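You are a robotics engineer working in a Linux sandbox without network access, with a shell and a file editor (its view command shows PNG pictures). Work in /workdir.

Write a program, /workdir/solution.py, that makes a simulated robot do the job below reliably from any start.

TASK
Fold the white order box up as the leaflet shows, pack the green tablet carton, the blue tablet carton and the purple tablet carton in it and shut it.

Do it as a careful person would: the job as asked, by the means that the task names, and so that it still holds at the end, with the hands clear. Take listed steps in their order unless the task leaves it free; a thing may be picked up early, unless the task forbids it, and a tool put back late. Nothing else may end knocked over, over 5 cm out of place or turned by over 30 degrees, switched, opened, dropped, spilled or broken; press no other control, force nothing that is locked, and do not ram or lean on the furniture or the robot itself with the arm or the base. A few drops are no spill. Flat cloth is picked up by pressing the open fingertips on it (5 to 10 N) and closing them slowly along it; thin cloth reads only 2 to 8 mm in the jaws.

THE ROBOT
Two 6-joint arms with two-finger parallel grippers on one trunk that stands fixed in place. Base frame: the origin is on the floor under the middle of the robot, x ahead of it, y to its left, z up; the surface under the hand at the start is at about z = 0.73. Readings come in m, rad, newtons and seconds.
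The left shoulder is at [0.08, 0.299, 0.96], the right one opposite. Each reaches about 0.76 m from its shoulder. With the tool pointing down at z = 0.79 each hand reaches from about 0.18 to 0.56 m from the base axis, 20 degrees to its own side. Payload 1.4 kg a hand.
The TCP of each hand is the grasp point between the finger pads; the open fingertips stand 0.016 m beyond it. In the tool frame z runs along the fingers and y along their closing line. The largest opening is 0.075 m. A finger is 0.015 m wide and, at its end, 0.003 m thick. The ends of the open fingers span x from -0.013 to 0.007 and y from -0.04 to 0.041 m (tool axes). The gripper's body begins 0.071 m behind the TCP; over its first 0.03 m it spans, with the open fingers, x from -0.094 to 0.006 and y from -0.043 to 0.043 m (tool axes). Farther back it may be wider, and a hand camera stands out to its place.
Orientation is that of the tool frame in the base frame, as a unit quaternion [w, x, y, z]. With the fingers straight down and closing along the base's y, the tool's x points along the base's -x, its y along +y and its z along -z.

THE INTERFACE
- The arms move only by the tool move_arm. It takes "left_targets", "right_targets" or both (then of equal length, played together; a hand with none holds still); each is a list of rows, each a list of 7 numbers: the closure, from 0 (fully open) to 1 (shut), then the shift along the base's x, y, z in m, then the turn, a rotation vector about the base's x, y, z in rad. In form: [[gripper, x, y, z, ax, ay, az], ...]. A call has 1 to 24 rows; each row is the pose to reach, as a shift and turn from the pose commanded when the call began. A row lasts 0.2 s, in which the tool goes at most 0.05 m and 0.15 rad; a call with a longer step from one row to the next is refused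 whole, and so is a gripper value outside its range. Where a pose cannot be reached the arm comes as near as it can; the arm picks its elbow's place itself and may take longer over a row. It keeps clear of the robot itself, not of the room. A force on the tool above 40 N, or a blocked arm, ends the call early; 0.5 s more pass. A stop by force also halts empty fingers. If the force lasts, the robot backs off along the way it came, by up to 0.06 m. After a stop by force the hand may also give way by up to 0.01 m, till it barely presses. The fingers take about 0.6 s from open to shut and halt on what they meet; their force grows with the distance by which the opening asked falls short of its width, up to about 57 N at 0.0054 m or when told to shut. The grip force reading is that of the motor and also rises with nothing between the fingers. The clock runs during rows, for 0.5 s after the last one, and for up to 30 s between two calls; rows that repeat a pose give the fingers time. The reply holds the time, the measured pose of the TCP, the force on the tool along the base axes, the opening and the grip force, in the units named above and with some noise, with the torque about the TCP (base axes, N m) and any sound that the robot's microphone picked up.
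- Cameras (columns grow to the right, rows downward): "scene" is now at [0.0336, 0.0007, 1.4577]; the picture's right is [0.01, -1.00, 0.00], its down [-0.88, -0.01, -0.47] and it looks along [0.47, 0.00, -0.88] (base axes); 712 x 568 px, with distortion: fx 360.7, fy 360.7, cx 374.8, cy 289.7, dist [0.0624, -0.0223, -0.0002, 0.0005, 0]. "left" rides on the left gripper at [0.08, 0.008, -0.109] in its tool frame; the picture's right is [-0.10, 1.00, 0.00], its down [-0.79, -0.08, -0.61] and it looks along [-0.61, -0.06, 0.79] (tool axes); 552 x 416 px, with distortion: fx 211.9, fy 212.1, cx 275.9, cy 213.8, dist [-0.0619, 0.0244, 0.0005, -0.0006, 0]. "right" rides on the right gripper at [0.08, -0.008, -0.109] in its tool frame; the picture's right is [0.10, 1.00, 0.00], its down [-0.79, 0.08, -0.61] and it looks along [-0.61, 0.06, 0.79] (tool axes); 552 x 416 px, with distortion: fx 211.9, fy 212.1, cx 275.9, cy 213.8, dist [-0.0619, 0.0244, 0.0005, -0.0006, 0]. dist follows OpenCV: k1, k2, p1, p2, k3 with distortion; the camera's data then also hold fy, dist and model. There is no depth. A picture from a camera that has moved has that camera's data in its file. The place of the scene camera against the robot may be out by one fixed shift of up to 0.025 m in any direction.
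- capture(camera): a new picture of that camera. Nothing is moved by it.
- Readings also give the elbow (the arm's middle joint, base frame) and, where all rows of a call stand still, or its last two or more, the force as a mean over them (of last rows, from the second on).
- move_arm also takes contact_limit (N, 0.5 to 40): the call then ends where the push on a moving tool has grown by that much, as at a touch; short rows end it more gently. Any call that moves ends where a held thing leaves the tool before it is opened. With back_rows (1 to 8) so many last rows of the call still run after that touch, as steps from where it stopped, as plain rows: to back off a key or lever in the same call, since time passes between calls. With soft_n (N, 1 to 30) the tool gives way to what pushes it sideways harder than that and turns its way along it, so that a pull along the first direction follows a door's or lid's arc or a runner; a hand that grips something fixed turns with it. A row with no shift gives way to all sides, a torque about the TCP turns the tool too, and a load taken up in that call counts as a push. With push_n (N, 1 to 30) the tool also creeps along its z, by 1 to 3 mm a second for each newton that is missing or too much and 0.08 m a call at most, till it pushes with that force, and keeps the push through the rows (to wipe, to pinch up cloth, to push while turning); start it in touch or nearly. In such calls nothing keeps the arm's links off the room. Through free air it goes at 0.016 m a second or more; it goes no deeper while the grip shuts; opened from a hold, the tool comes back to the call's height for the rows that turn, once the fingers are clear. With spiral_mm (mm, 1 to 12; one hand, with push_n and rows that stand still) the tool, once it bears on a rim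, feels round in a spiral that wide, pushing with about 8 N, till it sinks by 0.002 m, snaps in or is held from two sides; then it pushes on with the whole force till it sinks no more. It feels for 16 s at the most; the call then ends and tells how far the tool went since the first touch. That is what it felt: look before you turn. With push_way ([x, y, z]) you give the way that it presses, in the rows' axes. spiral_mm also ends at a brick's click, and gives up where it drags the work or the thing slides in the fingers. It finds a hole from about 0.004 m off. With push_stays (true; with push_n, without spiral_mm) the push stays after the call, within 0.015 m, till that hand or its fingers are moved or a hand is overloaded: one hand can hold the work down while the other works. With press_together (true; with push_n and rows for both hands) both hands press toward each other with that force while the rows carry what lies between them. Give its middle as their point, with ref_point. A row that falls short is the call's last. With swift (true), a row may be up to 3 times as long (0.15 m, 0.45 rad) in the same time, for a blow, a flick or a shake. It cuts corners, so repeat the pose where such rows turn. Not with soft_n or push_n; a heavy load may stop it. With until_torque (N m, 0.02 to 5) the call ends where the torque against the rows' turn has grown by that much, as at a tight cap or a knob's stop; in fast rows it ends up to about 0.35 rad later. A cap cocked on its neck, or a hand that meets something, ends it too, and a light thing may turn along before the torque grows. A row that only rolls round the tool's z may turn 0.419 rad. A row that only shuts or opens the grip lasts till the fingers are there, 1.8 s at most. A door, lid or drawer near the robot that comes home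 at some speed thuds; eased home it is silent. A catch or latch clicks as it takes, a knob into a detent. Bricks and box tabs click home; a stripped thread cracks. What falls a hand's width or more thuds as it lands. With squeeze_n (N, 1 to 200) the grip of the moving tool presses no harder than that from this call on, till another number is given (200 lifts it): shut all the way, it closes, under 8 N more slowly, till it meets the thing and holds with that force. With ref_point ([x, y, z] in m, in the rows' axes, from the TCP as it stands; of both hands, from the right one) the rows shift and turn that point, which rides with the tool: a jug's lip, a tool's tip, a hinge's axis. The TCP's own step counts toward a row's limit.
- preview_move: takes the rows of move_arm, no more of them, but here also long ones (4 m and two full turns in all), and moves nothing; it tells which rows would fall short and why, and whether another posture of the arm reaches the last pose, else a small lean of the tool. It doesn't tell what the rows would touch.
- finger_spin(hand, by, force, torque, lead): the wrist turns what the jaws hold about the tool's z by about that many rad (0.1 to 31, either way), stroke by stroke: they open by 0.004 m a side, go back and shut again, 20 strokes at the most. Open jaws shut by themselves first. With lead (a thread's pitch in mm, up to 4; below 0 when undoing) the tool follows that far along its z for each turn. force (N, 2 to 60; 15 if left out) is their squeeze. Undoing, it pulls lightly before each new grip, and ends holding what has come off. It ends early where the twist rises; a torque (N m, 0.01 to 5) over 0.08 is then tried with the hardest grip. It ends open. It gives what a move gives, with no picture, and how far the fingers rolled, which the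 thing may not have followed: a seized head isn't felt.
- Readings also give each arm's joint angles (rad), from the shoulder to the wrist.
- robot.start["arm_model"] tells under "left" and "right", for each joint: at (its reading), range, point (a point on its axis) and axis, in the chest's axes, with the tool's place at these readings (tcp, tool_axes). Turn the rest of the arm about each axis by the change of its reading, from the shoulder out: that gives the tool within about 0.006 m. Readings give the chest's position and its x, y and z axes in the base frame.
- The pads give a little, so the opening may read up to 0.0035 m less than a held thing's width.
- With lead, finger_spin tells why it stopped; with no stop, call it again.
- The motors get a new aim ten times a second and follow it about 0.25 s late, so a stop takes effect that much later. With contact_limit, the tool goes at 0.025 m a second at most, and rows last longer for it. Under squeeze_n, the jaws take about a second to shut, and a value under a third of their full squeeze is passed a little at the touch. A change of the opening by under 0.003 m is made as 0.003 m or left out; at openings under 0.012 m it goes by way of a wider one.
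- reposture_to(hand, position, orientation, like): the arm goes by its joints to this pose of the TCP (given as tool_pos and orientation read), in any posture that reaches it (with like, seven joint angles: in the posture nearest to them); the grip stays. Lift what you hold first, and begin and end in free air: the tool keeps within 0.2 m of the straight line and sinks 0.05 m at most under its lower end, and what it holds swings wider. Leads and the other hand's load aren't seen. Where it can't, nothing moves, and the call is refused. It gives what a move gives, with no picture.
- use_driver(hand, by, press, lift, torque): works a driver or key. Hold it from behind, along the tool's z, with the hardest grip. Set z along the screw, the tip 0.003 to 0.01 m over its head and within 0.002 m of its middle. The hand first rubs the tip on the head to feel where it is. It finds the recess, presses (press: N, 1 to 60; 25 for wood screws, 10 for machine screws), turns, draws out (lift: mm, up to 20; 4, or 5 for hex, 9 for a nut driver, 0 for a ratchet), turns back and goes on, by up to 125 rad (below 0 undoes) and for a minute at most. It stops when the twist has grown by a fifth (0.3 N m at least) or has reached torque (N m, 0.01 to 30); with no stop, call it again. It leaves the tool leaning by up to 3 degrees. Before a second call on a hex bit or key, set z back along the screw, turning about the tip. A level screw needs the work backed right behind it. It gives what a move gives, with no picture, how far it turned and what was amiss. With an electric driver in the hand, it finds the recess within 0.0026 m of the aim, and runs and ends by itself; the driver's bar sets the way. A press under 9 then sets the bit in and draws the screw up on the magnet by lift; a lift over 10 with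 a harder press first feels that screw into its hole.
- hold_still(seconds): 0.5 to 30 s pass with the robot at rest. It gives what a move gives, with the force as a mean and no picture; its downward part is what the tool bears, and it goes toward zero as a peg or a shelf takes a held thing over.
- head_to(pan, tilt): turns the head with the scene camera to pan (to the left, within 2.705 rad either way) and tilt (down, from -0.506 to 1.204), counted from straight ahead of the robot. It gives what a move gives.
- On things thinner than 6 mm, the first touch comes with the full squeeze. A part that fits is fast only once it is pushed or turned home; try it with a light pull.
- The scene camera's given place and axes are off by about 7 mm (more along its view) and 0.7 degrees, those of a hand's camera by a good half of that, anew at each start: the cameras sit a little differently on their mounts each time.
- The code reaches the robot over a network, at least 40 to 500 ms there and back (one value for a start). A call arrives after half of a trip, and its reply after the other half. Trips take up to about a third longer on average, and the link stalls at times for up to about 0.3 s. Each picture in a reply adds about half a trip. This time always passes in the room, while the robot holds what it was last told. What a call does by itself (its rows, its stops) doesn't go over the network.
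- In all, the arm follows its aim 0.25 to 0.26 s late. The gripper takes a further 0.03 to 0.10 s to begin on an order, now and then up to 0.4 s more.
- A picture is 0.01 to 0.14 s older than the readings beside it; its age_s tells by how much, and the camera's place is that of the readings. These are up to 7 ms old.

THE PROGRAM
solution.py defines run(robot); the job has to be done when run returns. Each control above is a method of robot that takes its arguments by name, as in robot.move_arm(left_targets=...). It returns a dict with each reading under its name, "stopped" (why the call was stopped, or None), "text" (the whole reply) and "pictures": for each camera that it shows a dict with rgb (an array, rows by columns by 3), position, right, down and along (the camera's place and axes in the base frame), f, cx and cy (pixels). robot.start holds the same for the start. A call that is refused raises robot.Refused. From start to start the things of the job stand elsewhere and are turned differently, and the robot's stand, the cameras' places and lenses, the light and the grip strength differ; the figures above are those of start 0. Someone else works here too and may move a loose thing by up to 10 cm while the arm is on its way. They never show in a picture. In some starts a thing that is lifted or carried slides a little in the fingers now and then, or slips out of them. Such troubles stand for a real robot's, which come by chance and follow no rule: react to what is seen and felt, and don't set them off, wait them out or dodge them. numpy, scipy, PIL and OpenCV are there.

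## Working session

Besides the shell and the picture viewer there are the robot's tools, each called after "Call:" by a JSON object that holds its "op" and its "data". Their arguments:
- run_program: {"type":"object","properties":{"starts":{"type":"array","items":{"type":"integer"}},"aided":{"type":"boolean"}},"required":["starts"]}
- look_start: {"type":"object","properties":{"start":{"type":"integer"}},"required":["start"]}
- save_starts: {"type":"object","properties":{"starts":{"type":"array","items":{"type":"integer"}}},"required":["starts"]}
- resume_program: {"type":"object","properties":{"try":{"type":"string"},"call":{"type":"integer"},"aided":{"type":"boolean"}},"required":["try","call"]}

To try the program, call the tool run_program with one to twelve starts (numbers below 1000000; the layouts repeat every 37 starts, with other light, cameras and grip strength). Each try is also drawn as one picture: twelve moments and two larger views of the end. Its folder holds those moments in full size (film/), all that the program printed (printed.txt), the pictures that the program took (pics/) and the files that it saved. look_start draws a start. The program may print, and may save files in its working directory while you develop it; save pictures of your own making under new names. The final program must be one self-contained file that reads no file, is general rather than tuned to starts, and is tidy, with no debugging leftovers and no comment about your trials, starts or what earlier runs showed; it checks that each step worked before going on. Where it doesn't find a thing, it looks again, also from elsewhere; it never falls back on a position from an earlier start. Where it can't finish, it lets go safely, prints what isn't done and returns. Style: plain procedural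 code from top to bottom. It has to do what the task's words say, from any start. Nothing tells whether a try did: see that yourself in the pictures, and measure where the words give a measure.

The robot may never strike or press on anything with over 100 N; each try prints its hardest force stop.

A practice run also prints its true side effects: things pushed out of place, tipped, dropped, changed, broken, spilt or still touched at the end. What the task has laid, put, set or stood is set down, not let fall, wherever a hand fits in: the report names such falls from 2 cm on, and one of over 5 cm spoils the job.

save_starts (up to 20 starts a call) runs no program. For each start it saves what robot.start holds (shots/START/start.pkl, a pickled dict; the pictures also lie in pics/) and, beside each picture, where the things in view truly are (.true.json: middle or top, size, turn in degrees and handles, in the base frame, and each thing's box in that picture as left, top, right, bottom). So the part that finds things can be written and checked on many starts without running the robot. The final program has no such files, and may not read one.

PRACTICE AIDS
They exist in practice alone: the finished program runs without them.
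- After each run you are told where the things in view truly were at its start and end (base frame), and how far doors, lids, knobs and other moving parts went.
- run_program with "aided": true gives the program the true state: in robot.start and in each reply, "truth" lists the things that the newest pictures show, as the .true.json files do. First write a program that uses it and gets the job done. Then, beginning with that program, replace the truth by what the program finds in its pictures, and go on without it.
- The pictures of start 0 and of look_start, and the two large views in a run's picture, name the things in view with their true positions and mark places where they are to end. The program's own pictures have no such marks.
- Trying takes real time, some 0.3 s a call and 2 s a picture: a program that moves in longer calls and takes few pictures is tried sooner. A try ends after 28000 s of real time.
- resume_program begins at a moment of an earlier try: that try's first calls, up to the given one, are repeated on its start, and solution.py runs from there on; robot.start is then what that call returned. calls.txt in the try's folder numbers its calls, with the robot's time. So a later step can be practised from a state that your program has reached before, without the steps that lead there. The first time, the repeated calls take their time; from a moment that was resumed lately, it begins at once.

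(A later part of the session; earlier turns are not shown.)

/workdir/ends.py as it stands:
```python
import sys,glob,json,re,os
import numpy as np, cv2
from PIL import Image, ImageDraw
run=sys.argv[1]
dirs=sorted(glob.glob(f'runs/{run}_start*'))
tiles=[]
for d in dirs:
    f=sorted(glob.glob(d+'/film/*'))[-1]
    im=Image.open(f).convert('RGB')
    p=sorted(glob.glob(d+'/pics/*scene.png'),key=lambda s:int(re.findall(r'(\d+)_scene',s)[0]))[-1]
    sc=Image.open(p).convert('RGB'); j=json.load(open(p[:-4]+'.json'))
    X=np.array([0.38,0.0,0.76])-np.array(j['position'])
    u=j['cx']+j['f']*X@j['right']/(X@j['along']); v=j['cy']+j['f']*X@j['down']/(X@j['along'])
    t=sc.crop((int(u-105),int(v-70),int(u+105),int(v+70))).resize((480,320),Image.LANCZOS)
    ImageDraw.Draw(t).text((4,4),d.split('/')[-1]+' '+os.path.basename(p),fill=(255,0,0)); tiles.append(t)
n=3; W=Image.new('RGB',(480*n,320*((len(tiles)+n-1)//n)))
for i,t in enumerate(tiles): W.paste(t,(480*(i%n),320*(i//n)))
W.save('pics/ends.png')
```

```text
truly, at the start (base frame, m): white order box middle [0.409, 0.128, 0.731], turned -149.0 degrees; green tablet carton middle [0.282, 0.284, 0.738], turned -149.0 degrees; white order box inside top [0.41, 0.127, 0.733], turned -149.0 degrees; blue tablet carton middle [0.479, 0.304, 0.738], turned -9.0 degrees; purple tablet carton middle [0.432, -0.164, 0.738], turned -58.0 degrees; white order box right back ear middle [0.358, 0.007, 0.731], turned to 0.0 degrees (shut 90.0, open 0.0); white order box right side middle [0.318, 0.073, 0.731], turned to 0.0 degrees (shut 90.0, open 0.0); white order box inner wall middle [0.345, 0.235, 0.731], turned to 0.0 degrees (shut 90.0, open 0.0); white order box right front ear middle [0.277, 0.14, 0.731], turned to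 -0.0 degrees (shut 90.0, open 0.0); white order box right lid wing middle [0.405, -0.051, 0.731], turned to 0.0 degrees (shut 90.0, open 0.0); white order box wall top middle [0.357, 0.215, 0.731], turned to -0.0 degrees (shut 90.0, open 0.0); white order box left front ear middle [0.46, 0.251, 0.731], turned to -0.0 degrees (shut 90.0, open 0.0); white order box front wall middle [0.369, 0.194, 0.731], turned to -0.0 degrees (shut 90.0, open 0.0); white order box back wall middle [0.449, 0.062, 0.731], turned to -0.0 degrees (shut 90.0, open 0.0); white order box lid middle [0.487, 0.001, 0.731], turned to -0.0 degrees (shut 90.0, open 0.0); white order box left side middle [0.501, 0.184, 0.731], turned to 0.0 degrees (shut 90.0, open 0.0)
truly, at the end (base frame, m): white order box middle [0.36, 0.009, 0.731], turned -171.0 degrees; green tablet carton middle [0.356, 0.004, 0.741], turned 100.0 degrees; white order box inside top [0.361, 0.008, 0.733], turned -171.0 degrees; blue tablet carton middle [0.306, -0.004, 0.741], turned -80.0 degrees; purple tablet carton middle [0.41, 0.014, 0.741], turned -82.0 degrees; grooved post middle [0.393, -0.486, 0.794], turned -90.0 degrees; grooved post middle [0.393, -0.43, 0.794], turned -90.0 degrees; grooved post middle [0.393, -0.374, 0.794], turned -90.0 degrees; peg board middle [0.393, -0.43, 0.744], turned -90.0 degrees; battery middle [0.503, -0.485, 0.755], turned -90.0 degrees
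truly, parts that move: white order box right back ear turns from 90 (shut) to 0 (open) degrees: 0 at the start, -27.9 to 172 on the way, 93.2 at the end; white order box right side turns from 90 (shut) to 0 (open) degrees: 0 at the start, 0 to 146 on the way, 89.7 at the end; white order box inner wall turns from 90 (shut) to 0 (open) degrees: 0 at the start, -2 to 110.2 on the way, 90.4 at the end; white order box right front ear turns from 90 (shut) to 0 (open) degrees: -0 at the start, -27.9 to 168.3 on the way, 89.5 at the end; white order box right lid wing turns from 90 (shut) to 0 (open) degrees: 0 at the start, 0 to 171.8 on the way, 90.1 at the end; white order box wall top turns from 90 (shut) to 0 (open) degrees: -0 at the start, -0 to 103.1 on the way, 89.6 at the end; white order box left front ear turns from 90 (shut) to 0 (open) degrees: -0 at the start, -21.6 to 172 on the way, 89.5 at the end; white order box front wall turns from 90 (shut) to 0 (open) degrees: -0 at the start, -0.2 to 90.7 on the way, 89.3 at the end
The box is folded, packed and shut.

start 7027: the program ran to its end; ended at 1185 s after 701 calls; force stops 0; side effects: none; picture: runs/103_start7027/film.png
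truly, at the start (base frame, m): white order box middle [0.423, -0.096, 0.731], turned -119.0 degrees; green tablet carton middle [0.587, 0.169, 0.738], turned -47.0 degrees; white order box inside top [0.425, -0.097, 0.733], turned -119.0 degrees; blue tablet carton middle [0.454, 0.157, 0.738], turned -174.0 degrees; purple tablet carton middle [0.428, -0.33, 0.738], turned -70.0 degrees; white order box right side middle [0.371, -0.19, 0.731], turned to 0.0 degrees (shut 90.0, open 0.0); white order box right back ear middle [0.439, -0.227, 0.731], turned to 0.0 degrees (shut 90.0, open 0.0); white order box right front ear middle [0.302, -0.152, 0.731], turned to -0.0 degrees (shut 90.0, open 0.0); white order box right lid wing middle [0.509, -0.254, 0.731], turned to 0.0 degrees (shut 90.0, open 0.0); white order box back wall middle [0.491, -0.134, 0.731], turned to -0.0 degrees (shut 90.0, open 0.0); white order box front wall middle [0.355, -0.059, 0.731], turned to -0.0 degrees (shut 90.0, open 0.0); white order box wall top middle [0.334, -0.048, 0.731], turned to -0.0 degrees (shut 90.0, open 0.0); white order box lid middle [0.554, -0.168, 0.731], turned to -0.0 degrees (shut 90.0, open 0.0); white order box inner wall middle [0.314, -0.036, 0.731], turned to 0.0 degrees (shut 90.0, open 0.0); grooved post middle [0.443, -0.474, 0.794], turned -90.0 degrees; white order box left side middle [0.475, -0.003, 0.731], turned to 0.0 degrees (shut 90.0, open 0.0)
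truly, at the end (base frame, m): white order box middle [0.369, 0.071, 0.731], turned 8.0 degrees; green tablet carton middle [0.37, 0.074, 0.741], turned 97.0 degrees; white order box inside top [0.369, 0.073, 0.733], turned 8.0 degrees; blue tablet carton middle [0.316, 0.07, 0.741], turned -82.0 degrees; purple tablet carton middle [0.42, 0.081, 0.741], turned -81.0 degrees; grooved post middle [0.443, -0.53, 0.794], turned -90.0 degrees; grooved post middle [0.443, -0.474, 0.794], turned -90.0 degrees; grooved post middle [0.443, -0.586, 0.794], turned -90.0 degrees; peg board middle [0.443, -0.53, 0.744], turned -90.0 degrees
truly, parts that move: white order box right side turns from 90 (shut) to 0 (open) degrees: 0 at the start, 0 to 143.8 on the way, 90.3 at the end; white order box right back ear turns from 90 (shut) to 0 (open) degrees: 0 at the start, -22.2 to 172 on the way, 89.4 at the end; white order box right front ear turns from 90 (shut) to 0 (open) degrees: -0 at the start, -22.2 to 172 on the way, 89.5 at the end; white order box right lid wing turns from 90 (shut) to 0 (open) degrees: 0 at the start, 0 to 166.5 on the way, 91.8 at the end; white order box back wall turns from 90 (shut) to 0 (open) degrees: -0 at the start, -0.5 to 90.7 on the way, 87.2 at the end; white order box front wall turns from 90 (shut) to 0 (open) degrees: -0 at the start, -0.2 to 90.8 on the way, 89.4 at the end; white order box wall top turns from 90 (shut) to 0 (open) degrees: -0 at the start, -0 to 99.7 on the way, 84.1 at the end; white order box lid turns from 90 (shut) to 0 (open) degrees: -0 at the start, -3.2 to 96.5 on the way, 96.5 at the end
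The box is folded, packed and shut.

start 7028: the program ran to its end; ended at 1173 s after 663 calls; force stops 0; side effects: none; picture: runs/103_start7028/film.png
truly, at the start (base frame, m): white order box middle [0.411, -0.022, 0.731], turned -125.0 degrees; green tablet carton middle [0.511, 0.238, 0.738], turned -92.0 degrees; white order box inside top [0.412, -0.023, 0.733], turned -125.0 degrees; blue tablet carton middle [0.604, 0.254, 0.738], turned 15.0 degrees; purple tablet carton middle [0.362, -0.245, 0.738], turned 145.0 degrees; white order box right front ear middle [0.285, -0.066, 0.731], turned to -0.0 degrees (shut 90.0, open 0.0); white order box right side middle [0.35, -0.11, 0.731], turned to 0.0 degrees (shut 90.0, open 0.0); white order box wall top middle [0.328, 0.035, 0.731], turned to -0.0 degrees (shut 90.0, open 0.0); white order box front wall middle [0.347, 0.022, 0.731], turned to -0.0 degrees (shut 90.0, open 0.0); white order box inner wall middle [0.308, 0.049, 0.731], turned to 0.0 degrees (shut 90.0, open 0.0); white order box right back ear middle [0.413, -0.154, 0.731], turned to 0.0 degrees (shut 90.0, open 0.0); white order box back wall middle [0.475, -0.066, 0.731], turned to -0.0 degrees (shut 90.0, open 0.0); white order box left front ear middle [0.407, 0.111, 0.731], turned to -0.0 degrees (shut 90.0, open 0.0); white order box right lid wing middle [0.481, -0.188, 0.731], turned to 0.0 degrees (shut 90.0, open 0.0); white order box left side middle [0.472, 0.066, 0.731], turned to 0.0 degrees (shut 90.0, open 0.0); white order box lid middle [0.534, -0.107, 0.731], turned to -0.0 degrees (shut 90.0, open 0.0)
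truly, at the end (base frame, m): white order box middle [0.389, 0.139, 0.731], turned 8.0 degrees; green tablet carton middle [0.389, 0.146, 0.741], turned -81.0 degrees; white order box inside top [0.388, 0.14, 0.733], turned 8.0 degrees; blue tablet carton middle [0.341, 0.135, 0.741], turned 98.0 degrees; purple tablet carton middle [0.44, 0.151, 0.741], turned 97.0 degrees; grooved post middle [0.443, -0.486, 0.794], turned -90.0 degrees; grooved post middle [0.443, -0.43, 0.794], turned -90.0 degrees; grooved post middle [0.443, -0.374, 0.794], turned -90.0 degrees; peg board middle [0.443, -0.43, 0.744], turned -90.0 degrees
truly, parts that move: white order box right front ear turns from 90 (shut) to 0 (open) degrees: -0 at the start, -19.2 to 172 on the way, 89.5 at the end; white order box right side turns from 90 (shut) to 0 (open) degrees: 0 at the start, 0 to 144.6 on the way, 89.8 at the end; white order box wall top turns from 90 (shut) to 0 (open) degrees: -0 at the start, -0 to 99.3 on the way, 91.4 at the end; white order box front wall turns from 90 (shut) to 0 (open) degrees: -0 at the start, -0.3 to 89.9 on the way, 89.3 at the end; white order box inner wall turns from 90 (shut) to 0 (open) degrees: 0 at the start, -1.8 to 109.1 on the way, 88.8 at the end; white order box right back ear turns from 90 (shut) to 0 (open) degrees: 0 at the start, -19.2 to 172 on the way, 88.5 at the end; white order box back wall turns from 90 (shut) to 0 (open) degrees: -0 at the start, -0.3 to 90.7 on the way, 87.1 at the end; white order box left front ear turns from 90 (shut) to 0 (open) degrees: -0 at the start, -22.6 to 172 on the way, 89.5 at the end
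The box is folded, packed and shut.

start 7029: the program ran to its end; ended at 1430 s after 696 calls; force stops 0; side effects: none; picture: runs/103_start7029/film.png
truly, at the start (base frame, m): white order box middle [0.498, 0.104, 0.731], turned -63.0 degrees; green tablet carton middle [0.382, 0.317, 0.738], turned -136.0 degrees; white order box inside top [0.499, 0.105, 0.733], turned -63.0 degrees; blue tablet carton middle [0.531, 0.329, 0.738], turned 123.0 degrees; purple tablet carton middle [0.499, -0.14, 0.738], turned 154.0 degrees; white order box inner wall middle [0.387, 0.047, 0.731], turned to 0.0 degrees (shut 90.0, open 0.0); white order box wall top middle [0.408, 0.058, 0.731], turned to -0.0 degrees (shut 90.0, open 0.0); white order box front wall middle [0.429, 0.069, 0.731], turned to -0.0 degrees (shut 90.0, open 0.0); white order box right front ear middle [0.477, -0.027, 0.731], turned to -0.0 degrees (shut 90.0, open 0.0); white order box left front ear middle [0.379, 0.163, 0.731], turned to -0.0 degrees (shut 90.0, open 0.0); white order box left side middle [0.449, 0.2, 0.731], turned to 0.0 degrees (shut 90.0, open 0.0); white order box right side middle [0.547, 0.009, 0.731], turned to 0.0 degrees (shut 90.0, open 0.0); white order box left back ear middle [0.517, 0.235, 0.731], turned to 0.0 degrees (shut 90.0, open 0.0); grooved post middle [0.493, -0.324, 0.794], turned -90.0 degrees; white order box back wall middle [0.566, 0.14, 0.731], turned to -0.0 degrees (shut 90.0, open 0.0); white order box left lid wing middle [0.588, 0.26, 0.731], turned to 0.0 degrees (shut 90.0, open 0.0)
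truly, at the end (base frame, m): white order box middle [0.371, 0.026, 0.731], turned 6.0 degrees; green tablet carton middle [0.37, 0.032, 0.741], turned 96.0 degrees; white order box inside top [0.371, 0.028, 0.733], turned 6.0 degrees; blue tablet carton middle [0.319, 0.028, 0.741], turned 96.0 degrees; purple tablet carton middle [0.417, 0.036, 0.741], turned -83.0 degrees; grooved post middle [0.493, -0.436, 0.794], turned -90.0 degrees; grooved post middle [0.493, -0.38, 0.794], turned -90.0 degrees
truly, parts that move: white order box inner wall turns from 90 (shut) to 0 (open) degrees: 0 at the start, -0.5 to 109.4 on the way, 96.9 at the end; white order box wall top turns from 90 (shut) to 0 (open) degrees: -0 at the start, -0 to 94.4 on the way, 83.2 at the end; white order box front wall turns from 90 (shut) to 0 (open) degrees: -0 at the start, -0.3 to 89.9 on the way, 89.4 at the end; white order box right front ear turns from 90 (shut) to 0 (open) degrees: -0 at the start, -21.8 to 172 on the way, 89.5 at the end; white order box left front ear turns from 90 (shut) to 0 (open) degrees: -0 at the start, -27.4 to 170.8 on the way, 89.5 at the end; white order box left side turns from 90 (shut) to 0 (open) degrees: 0 at the start, 0 to 145.7 on the way, 89.9 at the end; white order box right side turns from 90 (shut) to 0 (open) degrees: 0 at the start, 0 to 143.7 on the way, 89.8 at the end; white order box left back ear turns from 90 (shut) to 0 (open) degrees: 0 at the start, -27.3 to 172 on the way, 90 at the end
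The box is folded, packed and shut.

start 7030: the program ran to its end; ended at 1390 s after 732 calls; force stops 0; side effects: none; picture: runs/103_start7030/film.png
truly, at the start (base frame, m): white order box middle [0.434, 0.044, 0.731], turned 101.0 degrees; green tablet carton middle [0.507, 0.283, 0.738], turned -150.0 degrees; white order box inside top [0.433, 0.043, 0.733], turned 101.0 degrees; blue tablet carton middle [0.34, 0.274, 0.738], turned 31.0 degrees; purple tablet carton middle [0.34, -0.217, 0.738], turned -18.0 degrees; white order box lid flap middle [0.222, 0.002, 0.731], turned to 0.0 degrees (shut 90.0, open 0.0); white order box lid middle [0.288, 0.015, 0.731], turned to -0.0 degrees (shut 90.0, open 0.0); white order box left lid wing middle [0.304, -0.08, 0.731], turned to 0.0 degrees (shut 90.0, open 0.0); white order box right side middle [0.414, 0.149, 0.731], turned to 0.0 degrees (shut 90.0, open 0.0); white order box right back ear middle [0.339, 0.134, 0.731], turned to 0.0 degrees (shut 90.0, open 0.0); white order box back wall middle [0.359, 0.029, 0.731], turned to -0.0 degrees (shut 90.0, open 0.0); white order box left back ear middle [0.38, -0.076, 0.731], turned to 0.0 degrees (shut 90.0, open 0.0); white order box right front ear middle [0.491, 0.164, 0.731], turned to -0.0 degrees (shut 90.0, open 0.0); white order box right lid wing middle [0.267, 0.11, 0.731], turned to 0.0 degrees (shut 90.0, open 0.0); white order box left side middle [0.455, -0.061, 0.731], turned to 0.0 degrees (shut 90.0, open 0.0); white order box front wall middle [0.51, 0.059, 0.731], turned to -0.0 degrees (shut 90.0, open 0.0)
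truly, at the end (base frame, m): white order box middle [0.377, 0.08, 0.731], turned 4.0 degrees; green tablet carton middle [0.379, 0.084, 0.741], turned -89.0 degrees; white order box inside top [0.377, 0.081, 0.733], turned 4.0 degrees; blue tablet carton middle [0.428, 0.086, 0.741], turned -85.0 degrees; purple tablet carton middle [0.331, 0.078, 0.741], turned 93.0 degrees; grooved post middle [0.393, -0.486, 0.794], turned -90.0 degrees; grooved post middle [0.393, -0.43, 0.794], turned -90.0 degrees; grooved post middle [0.393, -0.374, 0.794], turned -90.0 degrees; peg board middle [0.393, -0.43, 0.744], turned -90.0 degrees; battery middle [0.503, -0.485, 0.755], turned -90.0 degrees; battery middle [0.503, -0.423, 0.755], turned -90.0 degrees
truly, parts that move: white order box lid flap turns from 90 (shut) to 0 (open) degrees: 0 at the start, 0 to 113.6 on the way, 84.3 at the end; white order box lid turns from 90 (shut) to 0 (open) degrees: -0 at the start, -3.7 to 95 on the way, 94 at the end; white order box left lid wing turns from 90 (shut) to 0 (open) degrees: 0 at the start, 0 to 167.3 on the way, 89.6 at the end; white order box right side turns from 90 (shut) to 0 (open) degrees: 0 at the start, 0 to 146.2 on the way, 89.8 at the end; white order box right back ear turns from 90 (shut) to 0 (open) degrees: 0 at the start, -27.9 to 171.4 on the way, 90.2 at the end; white order box back wall turns from 90 (shut) to 0 (open) degrees: -0 at the start, -0.4 to 90.7 on the way, 87 at the end; white order box left back ear turns from 90 (shut) to 0 (open) degrees: 0 at the start, -23.4 to 171.5 on the way, 90.2 at the end; white order box right front ear turns from 90 (shut) to 0 (open) degrees: -0 at the start, -27.9 to 172 on the way, 89.5 at the end
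The box is folded, packed and shut.

start 7031: the program ran to its end; ended at 1279 s after 693 calls; force stops 0; side effects: none; picture: runs/103_start7031/film.png
truly, at the start (base frame, m): white order box middle [0.291, 0.068, 0.731], turned -67.0 degrees; green tablet carton middle [0.32, 0.284, 0.738], turned 88.0 degrees; white order box inside top [0.292, 0.069, 0.733], turned -67.0 degrees; blue tablet carton middle [0.512, 0.28, 0.738], turned -146.0 degrees; purple tablet carton middle [0.287, -0.189, 0.738], turned 126.0 degrees; white order box right front ear middle [0.259, -0.061, 0.731], turned to -0.0 degrees (shut 90.0, open 0.0); white order box front wall middle [0.219, 0.039, 0.731], turned to -0.0 degrees (shut 90.0, open 0.0); white order box right side middle [0.332, -0.031, 0.731], turned to 0.0 degrees (shut 90.0, open 0.0); white order box wall top middle [0.197, 0.03, 0.731], turned to -0.0 degrees (shut 90.0, open 0.0); white order box inner wall middle [0.176, 0.021, 0.731], turned to -0.0 degrees (shut 90.0, open 0.0); white order box right back ear middle [0.402, -0.001, 0.731], turned to 0.0 degrees (shut 90.0, open 0.0); white order box back wall middle [0.362, 0.098, 0.731], turned to -0.0 degrees (shut 90.0, open 0.0); white order box left front ear middle [0.177, 0.137, 0.731], turned to -0.0 degrees (shut 90.0, open 0.0); white order box left side middle [0.25, 0.167, 0.731], turned to 0.0 degrees (shut 90.0, open 0.0); white order box right lid wing middle [0.468, 0.037, 0.731], turned to 0.0 degrees (shut 90.0, open 0.0); white order box left back ear middle [0.32, 0.197, 0.731], turned to 0.0 degrees (shut 90.0, open 0.0)
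truly, at the end (base frame, m): white order box middle [0.374, 0.079, 0.731], turned -2.0 degrees; green tablet carton middle [0.375, 0.082, 0.741], turned -93.0 degrees; white order box inside top [0.374, 0.081, 0.733], turned -2.0 degrees; blue tablet carton middle [0.427, 0.086, 0.741], turned -93.0 degrees; purple tablet carton middle [0.327, 0.094, 0.741], turned 87.0 degrees; grooved post middle [0.343, -0.486, 0.794], turned -90.0 degrees; grooved post middle [0.343, -0.43, 0.794], turned -90.0 degrees; grooved post middle [0.343, -0.374, 0.794], turned -90.0 degrees; peg board middle [0.343, -0.43, 0.744], turned -90.0 degrees; battery middle [0.453, -0.485, 0.755], turned -90.0 degrees; battery middle [0.453, -0.423, 0.755], turned -90.0 degrees
truly, parts that move: white order box right front ear turns from 90 (shut) to 0 (open) degrees: -0 at the start, -19.8 to 172 on the way, 89.5 at the end; white order box front wall turns from 90 (shut) to 0 (open) degrees: -0 at the start, -0.2 to 90.9 on the way, 89.4 at the end; white order box right side turns from 90 (shut) to 0 (open) degrees: 0 at the start, 0 to 144.8 on the way, 89.6 at the end; white order box wall top turns from 90 (shut) to 0 (open) degrees: -0 at the start, -0 to 98.3 on the way, 83.5 at the end; white order box inner wall turns from 90 (shut) to 0 (open) degrees: -0 at the start, -2.3 to 110.3 on the way, 96.7 at the end; white order box right back ear turns from 90 (shut) to 0 (open) degrees: 0 at the start, -19.8 to 170.1 on the way, 87 at the end; white order box back wall turns from 90 (shut) to 0 (open) degrees: -0 at the start, -0.3 to 90.7 on the way, 87 at the end; white order box left front ear turns from 90 (shut) to 0 (open) degrees: -0 at the start, -26.8 to 171.1 on the way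, 89.5 at the end
The box is folded, packed and shut.

start 7032: the program ran to its end; ended at 1222 s after 711 calls; force stops 1, the hardest at 40 N; side effects: none; picture: runs/103_start7032/film.png
truly, at the start (base frame, m): white order box middle [0.411, 0.079, 0.731], turned -93.0 degrees; green tablet carton middle [0.405, 0.279, 0.738], turned -38.0 degrees; white order box inside top [0.413, 0.079, 0.733], turned -93.0 degrees; blue tablet carton middle [0.623, 0.24, 0.738], turned 139.0 degrees; purple tablet carton middle [0.365, -0.147, 0.738], turned 128.0 degrees; white order box right front ear middle [0.326, -0.023, 0.731], turned to -0.0 degrees (shut 90.0, open 0.0); white order box inner wall middle [0.287, 0.086, 0.731], turned to -0.0 degrees (shut 90.0, open 0.0); white order box wall top middle [0.31, 0.085, 0.731], turned to -0.0 degrees (shut 90.0, open 0.0); white order box front wall middle [0.334, 0.083, 0.731], turned to -0.0 degrees (shut 90.0, open 0.0); white order box right side middle [0.405, -0.028, 0.731], turned to 0.0 degrees (shut 90.0, open 0.0); white order box left front ear middle [0.339, 0.19, 0.731], turned to -0.0 degrees (shut 90.0, open 0.0); white order box right back ear middle [0.482, -0.032, 0.731], turned to 0.0 degrees (shut 90.0, open 0.0); white order box left side middle [0.418, 0.186, 0.731], turned to 0.0 degrees (shut 90.0, open 0.0); white order box back wall middle [0.489, 0.074, 0.731], turned to -0.0 degrees (shut 90.0, open 0.0); white order box left back ear middle [0.494, 0.181, 0.731], turned to 0.0 degrees (shut 90.0, open 0.0); white order box right lid wing middle [0.557, -0.027, 0.731], turned to 0.0 degrees (shut 90.0, open 0.0)
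truly, at the end (base frame, m): white order box middle [0.379, 0.104, 0.731], turned 0.0 degrees; green tablet carton middle [0.381, 0.105, 0.741], turned 88.0 degrees; white order box inside top [0.379, 0.105, 0.733], turned 0.0 degrees; blue tablet carton middle [0.429, 0.104, 0.741], turned -90.0 degrees; purple tablet carton middle [0.333, 0.11, 0.741], turned 89.0 degrees; grooved post middle [0.493, -0.486, 0.794], turned -90.0 degrees; grooved post middle [0.493, -0.43, 0.794], turned -90.0 degrees; grooved post middle [0.493, -0.374, 0.794], turned -90.0 degrees
truly, parts that move: white order box right front ear turns from 90 (shut) to 0 (open) degrees: -0 at the start, -20.3 to 160.4 on the way, 89.5 at the end; white order box inner wall turns from 90 (shut) to 0 (open) degrees: -0 at the start, -2.4 to 109.1 on the way, 93.8 at the end; white order box wall top turns from 90 (shut) to 0 (open) degrees: -0 at the start, -0 to 99.8 on the way, 86.3 at the end; white order box front wall turns from 90 (shut) to 0 (open) degrees: -0 at the start, -0.2 to 90.7 on the way, 89.3 at the end; white order box right side turns from 90 (shut) to 0 (open) degrees: 0 at the start, 0 to 143.1 on the way, 89.7 at the end; white order box left front ear turns from 90 (shut) to 0 (open) degrees: -0 at the start, -27.9 to 172 on the way, 89.5 at the end; white order box right back ear turns from 90 (shut) to 0 (open) degrees: 0 at the start, -20.3 to 172 on the way, 88.3 at the end; white order box left side turns from 90 (shut) to 0 (open) degrees: 0 at the start, 0 to 146.2 on the way, 89.7 at the end
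The box is folded, packed and shut.

start 7033: the program ran to its end; ended at 1302 s after 706 calls; force stops 0; side effects: none; picture: runs/103_start7033/film.png
truly, at the start (base frame, m): white order box middle [0.362, 0.041, 0.731], turned -92.0 degrees; green tablet carton middle [0.297, 0.239, 0.738], turned -75.0 degrees; white order box inside top [0.364, 0.041, 0.733], turned -92.0 degrees; blue tablet carton middle [0.568, 0.216, 0.738], turned -68.0 degrees; purple tablet carton middle [0.476, -0.179, 0.738], turned -165.0 degrees; white order box right side middle [0.359, -0.066, 0.731], turned to 0.0 degrees (shut 90.0, open 0.0); white order box right front ear middle [0.28, -0.063, 0.731], turned to -0.0 degrees (shut 90.0, open 0.0); white order box right back ear middle [0.435, -0.068, 0.731], turned to 0.0 degrees (shut 90.0, open 0.0); white order box front wall middle [0.285, 0.044, 0.731], turned to -0.0 degrees (shut 90.0, open 0.0); white order box wall top middle [0.261, 0.045, 0.731], turned to -0.0 degrees (shut 90.0, open 0.0); white order box inner wall middle [0.238, 0.045, 0.731], turned to -0.0 degrees (shut 90.0, open 0.0); white order box left front ear middle [0.287, 0.151, 0.731], turned to -0.0 degrees (shut 90.0, open 0.0); white order box back wall middle [0.44, 0.038, 0.731], turned to -0.0 degrees (shut 90.0, open 0.0); white order box left side middle [0.366, 0.148, 0.731], turned to 0.0 degrees (shut 90.0, open 0.0); white order box right lid wing middle [0.51, -0.061, 0.731], turned to 0.0 degrees (shut 90.0, open 0.0); white order box lid middle [0.512, 0.036, 0.731], turned to -0.0 degrees (shut 90.0, open 0.0)
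truly, at the end (base frame, m): white order box middle [0.365, 0.049, 0.731], turned -5.0 degrees; green tablet carton middle [0.364, 0.059, 0.741], turned -96.0 degrees; white order box inside top [0.365, 0.05, 0.733], turned -5.0 degrees; blue tablet carton middle [0.312, 0.059, 0.741], turned -95.0 degrees; purple tablet carton middle [0.418, 0.048, 0.741], turned -95.0 degrees; grooved post middle [0.443, -0.536, 0.794], turned -90.0 degrees; grooved post middle [0.443, -0.48, 0.794], turned -90.0 degrees; grooved post middle [0.443, -0.424, 0.794], turned -90.0 degrees; peg board middle [0.443, -0.48, 0.744], turned -90.0 degrees
truly, parts that move: white order box right side turns from 90 (shut) to 0 (open) degrees: 0 at the start, 0 to 144.7 on the way, 89.7 at the end; white order box right front ear turns from 90 (shut) to 0 (open) degrees: -0 at the start, -24.5 to 172 on the way, 89.5 at the end; white order box right back ear turns from 90 (shut) to 0 (open) degrees: 0 at the start, -24.5 to 172 on the way, 94.5 at the end; white order box front wall turns from 90 (shut) to 0 (open) degrees: -0 at the start, -0.2 to 90.8 on the way, 89.3 at the end; white order box wall top turns from 90 (shut) to 0 (open) degrees: -0 at the start, -0 to 99.8 on the way, 88.3 at the end; white order box inner wall turns from 90 (shut) to 0 (open) degrees: -0 at the start, -2.4 to 110.3 on the way, 91.9 at the end; white order box left front ear turns from 90 (shut) to 0 (open) degrees: -0 at the start, -13.6 to 170.5 on the way, 89.5 at the end; white order box back wall turns from 90 (shut) to 0 (open) degrees: -0 at the start, -0.7 to 90.8 on the way, 87 at the end
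The box is folded, packed and shut.

start 7034: the program ran to its end; ended at 1138 s after 673 calls; force stops 0; side effects: none; picture: runs/103_start7034/film.png
truly, at the start (base frame, m): white order box middle [0.359, 0.01, 0.731], turned -93.0 degrees; green tablet carton middle [0.303, 0.261, 0.738], turned -142.0 degrees; white order box inside top [0.361, 0.01, 0.733], turned -93.0 degrees; blue tablet carton middle [0.516, 0.187, 0.738], turned -15.0 degrees; purple tablet carton middle [0.472, -0.189, 0.738], turned 132.0 degrees; white order box right front ear middle [0.275, -0.093, 0.731], turned to -0.0 degrees (shut 90.0, open 0.0); white order box left front ear middle [0.285, 0.121, 0.731], turned to -0.0 degrees (shut 90.0, open 0.0); white order box wall top middle [0.258, 0.015, 0.731], turned to -0.0 degrees (shut 90.0, open 0.0); white order box front wall middle [0.282, 0.014, 0.731], turned to -0.0 degrees (shut 90.0, open 0.0); white order box inner wall middle [0.234, 0.016, 0.731], turned to 0.0 degrees (shut 90.0, open 0.0); white order box left side middle [0.364, 0.117, 0.731], turned to 0.0 degrees (shut 90.0, open 0.0); white order box right side middle [0.354, -0.097, 0.731], turned to 0.0 degrees (shut 90.0, open 0.0); white order box left back ear middle [0.441, 0.113, 0.731], turned to 0.0 degrees (shut 90.0, open 0.0); white order box right back ear middle [0.43, -0.1, 0.731], turned to 0.0 degrees (shut 90.0, open 0.0); white order box back wall middle [0.436, 0.006, 0.731], turned to -0.0 degrees (shut 90.0, open 0.0); white order box left lid wing middle [0.515, 0.099, 0.731], turned to 0.0 degrees (shut 90.0, open 0.0)
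truly, at the end (base frame, m): white order box middle [0.376, 0.093, 0.731], turned 0.0 degrees; green tablet carton middle [0.379, 0.1, 0.741], turned -89.0 degrees; white order box inside top [0.376, 0.095, 0.733], turned 0.0 degrees; blue tablet carton middle [0.43, 0.095, 0.741], turned 91.0 degrees; purple tablet carton middle [0.323, 0.097, 0.741], turned 89.0 degrees; grooved post middle [0.393, -0.486, 0.794], turned -90.0 degrees; grooved post middle [0.393, -0.43, 0.794], turned -90.0 degrees; grooved post middle [0.393, -0.374, 0.794], turned -90.0 degrees; peg board middle [0.393, -0.43, 0.744], turned -90.0 degrees; battery middle [0.503, -0.485, 0.755], turned -90.0 degrees
truly, parts that move: white order box right front ear turns from 90 (shut) to 0 (open) degrees: -0 at the start, -19.6 to 172 on the way, 89.5 at the end; white order box left front ear turns from 90 (shut) to 0 (open) degrees: -0 at the start, -28.8 to 172 on the way, 89.5 at the end; white order box wall top turns from 90 (shut) to 0 (open) degrees: -0 at the start, -0 to 100.5 on the way, 84.5 at the end; white order box front wall turns from 90 (shut) to 0 (open) degrees: -0 at the start, -0.1 to 90.7 on the way, 89.4 at the end; white order box inner wall turns from 90 (shut) to 0 (open) degrees: 0 at the start, -2.2 to 112.6 on the way, 95.8 at the end; white order box left side turns from 90 (shut) to 0 (open) degrees: 0 at the start, 0 to 146.7 on the way, 89.8 at the end; white order box right side turns from 90 (shut) to 0 (open) degrees: 0 at the start, 0 to 144.4 on the way, 90.2 at the end; white order box left back ear turns from 90 (shut) to 0 (open) degrees: 0 at the start, -28.7 to 170.4 on the way, 90.2 at the end
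The box is folded, packed and shut.
```

```bash
cd /workdir && cmp solution.py old/v101/solution_final.py && echo same && python3 ends.py 103 && cat runs/103_start*/printed.txt | sort | uniq -c
```

```text
same
     12 The box is folded, packed and shut.
```

View /workdir/pics/ends.png

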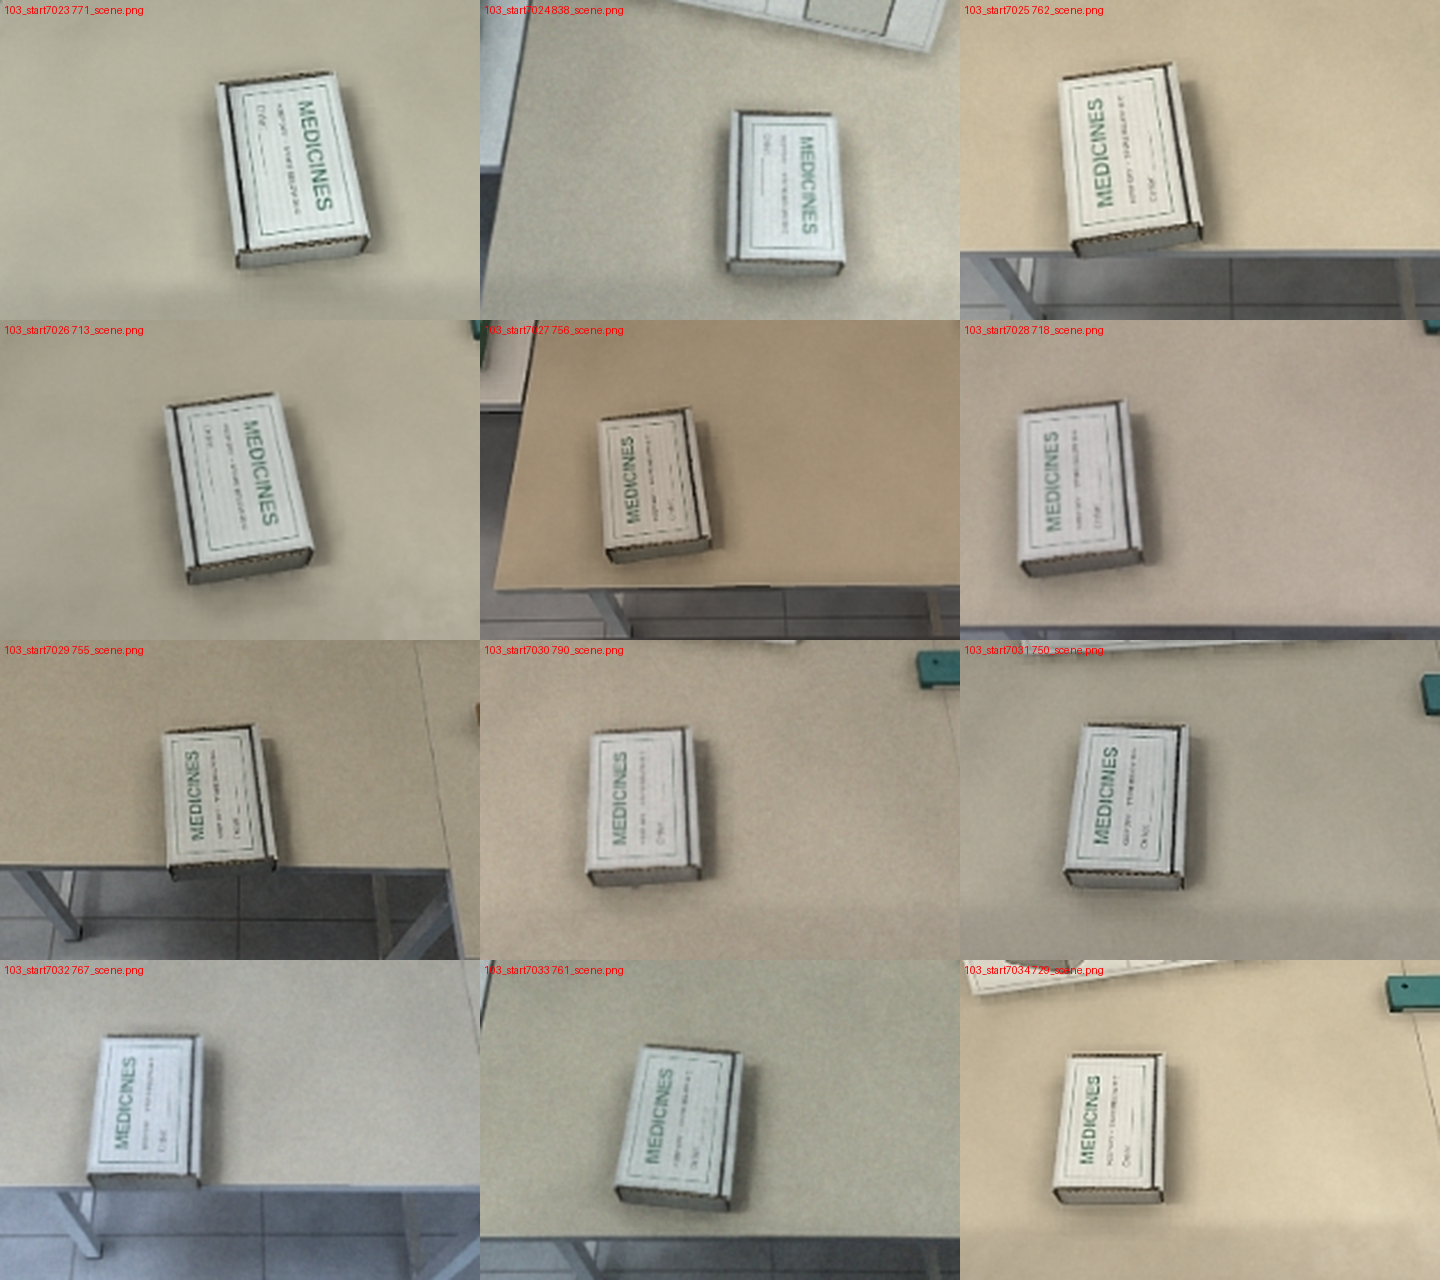

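Call:
{"op": "run_program", "data": {"starts": [7035,7036,7075,7112]}}

```text
start 7035: the program ran to its end; ended at 1347 s after 734 calls; force stops 0; side effects: none; picture: runs/104_start7035/film.png
truly, at the start (base frame, m): white order box middle [0.354, 0.06, 0.731], turned -82.0 degrees; green tablet carton middle [0.279, 0.286, 0.738], turned 71.0 degrees; white order box inside top [0.356, 0.06, 0.733], turned -82.0 degrees; blue tablet carton middle [0.449, 0.258, 0.738], turned 170.0 degrees; purple tablet carton middle [0.396, -0.168, 0.738], turned 154.0 degrees; white order box right front ear middle [0.292, -0.057, 0.731], turned to -0.0 degrees (shut 90.0, open 0.0); white order box wall top middle [0.254, 0.045, 0.731], turned to -0.0 degrees (shut 90.0, open 0.0); white order box front wall middle [0.278, 0.049, 0.731], turned to -0.0 degrees (shut 90.0, open 0.0); white order box inner wall middle [0.231, 0.042, 0.731], turned to 0.0 degrees (shut 90.0, open 0.0); white order box right side middle [0.37, -0.046, 0.731], turned to 0.0 degrees (shut 90.0, open 0.0); white order box right back ear middle [0.446, -0.035, 0.731], turned to 0.0 degrees (shut 90.0, open 0.0); white order box left front ear middle [0.261, 0.154, 0.731], turned to -0.0 degrees (shut 90.0, open 0.0); white order box back wall middle [0.431, 0.071, 0.731], turned to -0.0 degrees (shut 90.0, open 0.0); white order box left side middle [0.339, 0.166, 0.731], turned to 0.0 degrees (shut 90.0, open 0.0); white order box left back ear middle [0.415, 0.177, 0.731], turned to 0.0 degrees (shut 90.0, open 0.0); white order box right lid wing middle [0.518, -0.014, 0.731], turned to 0.0 degrees (shut 90.0, open 0.0)
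truly, at the end (base frame, m): white order box middle [0.375, 0.079, 0.731], turned 7.0 degrees; green tablet carton middle [0.375, 0.082, 0.741], turned 96.0 degrees; white order box inside top [0.375, 0.081, 0.733], turned 7.0 degrees; blue tablet carton middle [0.426, 0.091, 0.741], turned 97.0 degrees; purple tablet carton middle [0.321, 0.079, 0.741], turned -83.0 degrees; grooved post middle [0.343, -0.486, 0.794], turned -90.0 degrees; grooved post middle [0.343, -0.43, 0.794], turned -90.0 degrees; grooved post middle [0.343, -0.374, 0.794], turned -90.0 degrees; peg board middle [0.343, -0.43, 0.744], turned -90.0 degrees; battery middle [0.453, -0.485, 0.755], turned -90.0 degrees; battery middle [0.453, -0.423, 0.755], turned -90.0 degrees
truly, parts that move: white order box right front ear turns from 90 (shut) to 0 (open) degrees: -0 at the start, -22.8 to 172 on the way, 89.5 at the end; white order box wall top turns from 90 (shut) to 0 (open) degrees: -0 at the start, -0 to 98.6 on the way, 87.5 at the end; white order box front wall turns from 90 (shut) to 0 (open) degrees: -0 at the start, -0.2 to 90.6 on the way, 89.3 at the end; white order box inner wall turns from 90 (shut) to 0 (open) degrees: 0 at the start, -1.3 to 109.2 on the way, 92.6 at the end; white order box right side turns from 90 (shut) to 0 (open) degrees: 0 at the start, 0 to 144.1 on the way, 89.6 at the end; white order box right back ear turns from 90 (shut) to 0 (open) degrees: 0 at the start, -22.8 to 167.5 on the way, 93.5 at the end; white order box left front ear turns from 90 (shut) to 0 (open) degrees: -0 at the start, -19.9 to 172 on the way, 89.5 at the end; white order box back wall turns from 90 (shut) to 0 (open) degrees: -0 at the start, -0.2 to 90.8 on the way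, 86.9 at the end
The box is folded, packed and shut.

start 7036: the program ran to its end; ended at 1323 s after 716 calls; force stops 1, the hardest at 40 N; side effects: none; picture: runs/104_start7036/film.png
truly, at the start (base frame, m): white order box middle [0.363, 0.019, 0.731], turned -96.0 degrees; green tablet carton middle [0.338, 0.227, 0.738], turned 70.0 degrees; white order box inside top [0.364, 0.019, 0.733], turned -96.0 degrees; blue tablet carton middle [0.45, 0.222, 0.738], turned -106.0 degrees; purple tablet carton middle [0.403, -0.184, 0.738], turned 39.0 degrees; white order box left front ear middle [0.295, 0.133, 0.731], turned to -0.0 degrees (shut 90.0, open 0.0); white order box right front ear middle [0.274, -0.08, 0.731], turned to -0.0 degrees (shut 90.0, open 0.0); white order box left side middle [0.373, 0.126, 0.731], turned to 0.0 degrees (shut 90.0, open 0.0); white order box right side middle [0.352, -0.088, 0.731], turned to 0.0 degrees (shut 90.0, open 0.0); white order box front wall middle [0.286, 0.026, 0.731], turned to -0.0 degrees (shut 90.0, open 0.0); white order box wall top middle [0.262, 0.029, 0.731], turned to -0.0 degrees (shut 90.0, open 0.0); white order box inner wall middle [0.239, 0.031, 0.731], turned to 0.0 degrees (shut 90.0, open 0.0); white order box left back ear middle [0.449, 0.118, 0.731], turned to 0.0 degrees (shut 90.0, open 0.0); white order box right back ear middle [0.429, -0.095, 0.731], turned to 0.0 degrees (shut 90.0, open 0.0); white order box back wall middle [0.44, 0.012, 0.731], turned to -0.0 degrees (shut 90.0, open 0.0); white order box left lid wing middle [0.523, 0.101, 0.731], turned to 0.0 degrees (shut 90.0, open 0.0)
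truly, at the end (base frame, m): white order box middle [0.37, 0.079, 0.731], turned 7.0 degrees; green tablet carton middle [0.369, 0.083, 0.741], turned -83.0 degrees; white order box inside top [0.37, 0.081, 0.733], turned 7.0 degrees; blue tablet carton middle [0.42, 0.095, 0.741], turned 97.0 degrees; purple tablet carton middle [0.32, 0.081, 0.741], turned 97.0 degrees; grooved post middle [0.393, -0.486, 0.794], turned -90.0 degrees; grooved post middle [0.393, -0.43, 0.794], turned -90.0 degrees; grooved post middle [0.393, -0.374, 0.794], turned -90.0 degrees; peg board middle [0.393, -0.43, 0.744], turned -90.0 degrees; battery middle [0.503, -0.485, 0.755], turned -90.0 degrees
truly, parts that move: white order box left front ear turns from 90 (shut) to 0 (open) degrees: -0 at the start, -21.9 to 172 on the way, 89.5 at the end; white order box right front ear turns from 90 (shut) to 0 (open) degrees: -0 at the start, -25.7 to 172 on the way, 89.5 at the end; white order box left side turns from 90 (shut) to 0 (open) degrees: 0 at the start, 0 to 143.7 on the way, 89.8 at the end; white order box right side turns from 90 (shut) to 0 (open) degrees: 0 at the start, 0 to 145.1 on the way, 89.8 at the end; white order box front wall turns from 90 (shut) to 0 (open) degrees: -0 at the start, -0.3 to 90.3 on the way, 89.3 at the end; white order box wall top turns from 90 (shut) to 0 (open) degrees: -0 at the start, -0 to 101.3 on the way, 80.5 at the end; white order box inner wall turns from 90 (shut) to 0 (open) degrees: 0 at the start, -2 to 110.3 on the way, 98.3 at the end; white order box left back ear turns from 90 (shut) to 0 (open) degrees: 0 at the start, -21.8 to 172 on the way, 90.3 at the end
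The box is folded, packed and shut.

start 7075: the program ran to its end; ended at 1452 s after 758 calls; force stops 0; side effects: none; picture: runs/104_start7075/film.png
truly, at the start (base frame, m): white order box middle [0.263, -0.102, 0.731], turned -150.0 degrees; green tablet carton middle [0.366, 0.074, 0.738], turned -82.0 degrees; white order box inside top [0.263, -0.103, 0.733], turned -150.0 degrees; blue tablet carton middle [0.518, -0.12, 0.738], turned -55.0 degrees; white order box front wall middle [0.224, -0.034, 0.731], turned to -0.0 degrees (shut 90.0, open 0.0); white order box wall top middle [0.213, -0.014, 0.731], turned to -0.0 degrees (shut 90.0, open 0.0); white order box left front ear middle [0.316, 0.02, 0.731], turned to -0.0 degrees (shut 90.0, open 0.0); white order box inner wall middle [0.201, 0.007, 0.731], turned to -0.0 degrees (shut 90.0, open 0.0); white order box left side middle [0.356, -0.049, 0.731], turned to 0.0 degrees (shut 90.0, open 0.0); white order box lid flap middle [0.37, -0.29, 0.731], turned to 0.0 degrees (shut 90.0, open 0.0); white order box right lid wing middle [0.253, -0.281, 0.731], turned to 0.0 degrees (shut 90.0, open 0.0); white order box back wall middle [0.301, -0.169, 0.731], turned to -0.0 degrees (shut 90.0, open 0.0); leaflet middle [0.557, -0.411, 0.863], turned -147.0 degrees; white order box left back ear middle [0.393, -0.115, 0.731], turned to 0.0 degrees (shut 90.0, open 0.0); white order box lid middle [0.336, -0.231, 0.731], turned to -0.0 degrees (shut 90.0, open 0.0); white order box right side middle [0.169, -0.155, 0.731], turned to 0.0 degrees (shut 90.0, open 0.0)
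truly, at the end (base frame, m): white order box middle [0.352, -0.019, 0.731], turned -180.0 degrees; green tablet carton middle [0.353, -0.02, 0.741], turned 90.0 degrees; white order box inside top [0.352, -0.02, 0.733], turned -180.0 degrees; blue tablet carton middle [0.305, -0.017, 0.741], turned 90.0 degrees; purple tablet carton middle [0.404, -0.018, 0.741], turned -90.0 degrees; grooved post middle [-0.022, -0.507, 0.794], turned -135.0 degrees; grooved post middle [-0.062, -0.547, 0.794], turned -135.0 degrees; battery middle [0.021, -0.619, 0.755], turned -135.0 degrees; lamp bar middle [0.096, -0.648, 0.738], turned -135.0 degrees; grooved post middle [-0.101, -0.586, 0.794], turned -135.0 degrees; battery middle [-0.023, -0.663, 0.755], turned -135.0 degrees; peg board middle [-0.062, -0.547, 0.744], turned -135.0 degrees; black panel middle [-0.052, -0.81, 0.791], turned -135.0 degrees
truly, parts that move: white order box front wall turns from 90 (shut) to 0 (open) degrees: -0 at the start, -0.2 to 90.9 on the way, 89.3 at the end; white order box wall top turns from 90 (shut) to 0 (open) degrees: -0 at the start, -0 to 98.3 on the way, 86.8 at the end; white order box left front ear turns from 90 (shut) to 0 (open) degrees: -0 at the start, -16.7 to 171.7 on the way, 89.5 at the end; white order box inner wall turns from 90 (shut) to 0 (open) degrees: -0 at the start, -0.5 to 109.6 on the way, 93.4 at the end; white order box left side turns from 90 (shut) to 0 (open) degrees: 0 at the start, 0 to 141.8 on the way, 89.8 at the end; white order box lid flap turns from 90 (shut) to 0 (open) degrees: 0 at the start, 0 to 104.4 on the way, 82 at the end; white order box right lid wing turns from 90 (shut) to 0 (open) degrees: 0 at the start, 0 to 158.9 on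 the way, 87.9 at the end; white order box back wall turns from 90 (shut) to 0 (open) degrees: -0 at the start, -0.3 to 90.7 on the way, 87.1 at the end
The box is folded, packed and shut.

start 7112: the program ran to its end; ended at 1221 s after 738 calls; force stops 0; side effects: none; picture: runs/104_start7112/film.png
truly, at the start (base frame, m): white order box middle [0.263, -0.102, 0.731], turned -150.0 degrees; green tablet carton middle [0.366, 0.074, 0.738], turned -82.0 degrees; white order box inside top [0.263, -0.103, 0.733], turned -150.0 degrees; blue tablet carton middle [0.518, -0.12, 0.738], turned -55.0 degrees; white order box left front ear middle [0.316, 0.02, 0.731], turned to -0.0 degrees (shut 90.0, open 0.0); white order box front wall middle [0.224, -0.034, 0.731], turned to -0.0 degrees (shut 90.0, open 0.0); white order box wall top middle [0.213, -0.014, 0.731], turned to -0.0 degrees (shut 90.0, open 0.0); white order box inner wall middle [0.201, 0.007, 0.731], turned to -0.0 degrees (shut 90.0, open 0.0); white order box right lid wing middle [0.254, -0.281, 0.731], turned to 0.0 degrees (shut 90.0, open 0.0); white order box left side middle [0.356, -0.049, 0.731], turned to 0.0 degrees (shut 90.0, open 0.0); white order box lid flap middle [0.37, -0.29, 0.731], turned to 0.0 degrees (shut 90.0, open 0.0); white order box lid middle [0.336, -0.231, 0.731], turned to -0.0 degrees (shut 90.0, open 0.0); white order box right back ear middle [0.208, -0.221, 0.731], turned to 0.0 degrees (shut 90.0, open 0.0); white order box right front ear middle [0.131, -0.086, 0.731], turned to -0.0 degrees (shut 90.0, open 0.0); white order box left back ear middle [0.393, -0.115, 0.731], turned to 0.0 degrees (shut 90.0, open 0.0);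 white order box back wall middle [0.301, -0.169, 0.731], turned to -0.0 degrees (shut 90.0, open 0.0)
truly, at the end (base frame, m): white order box middle [0.394, -0.028, 0.731], turned 164.0 degrees; green tablet carton middle [0.39, -0.034, 0.741], turned -105.0 degrees; white order box inside top [0.394, -0.03, 0.733], turned 164.0 degrees; blue tablet carton middle [0.343, -0.024, 0.741], turned -105.0 degrees; purple tablet carton middle [0.443, -0.046, 0.741], turned 74.0 degrees; grooved post middle [-0.022, -0.507, 0.794], turned -135.0 degrees; grooved post middle [-0.062, -0.547, 0.794], turned -135.0 degrees; battery middle [0.021, -0.619, 0.755], turned -135.0 degrees; lamp bar middle [0.096, -0.648, 0.738], turned -135.0 degrees; grooved post middle [-0.101, -0.586, 0.794], turned -135.0 degrees; battery middle [-0.023, -0.663, 0.755], turned -135.0 degrees; peg board middle [-0.062, -0.547, 0.744], turned -135.0 degrees; black panel middle [-0.051, -0.81, 0.791], turned -135.0 degrees
truly, parts that move: white order box left front ear turns from 90 (shut) to 0 (open) degrees: -0 at the start, -27.2 to 172 on the way, 89.5 at the end; white order box front wall turns from 90 (shut) to 0 (open) degrees: -0 at the start, -0.2 to 90.6 on the way, 89.3 at the end; white order box wall top turns from 90 (shut) to 0 (open) degrees: -0 at the start, -0 to 99.2 on the way, 81.6 at the end; white order box inner wall turns from 90 (shut) to 0 (open) degrees: -0 at the start, -1.8 to 110.4 on the way, 97.2 at the end; white order box right lid wing turns from 90 (shut) to 0 (open) degrees: 0 at the start, 0 to 169.3 on the way, 89.3 at the end; white order box left side turns from 90 (shut) to 0 (open) degrees: 0 at the start, 0 to 145.7 on the way, 89.8 at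 the end; white order box lid flap turns from 90 (shut) to 0 (open) degrees: 0 at the start, 0 to 111.2 on the way, 84.8 at the end; white order box lid turns from 90 (shut) to 0 (open) degrees: -0 at the start, -4.4 to 94.6 on the way, 94.6 at the end
The box is folded, packed and shut.
```

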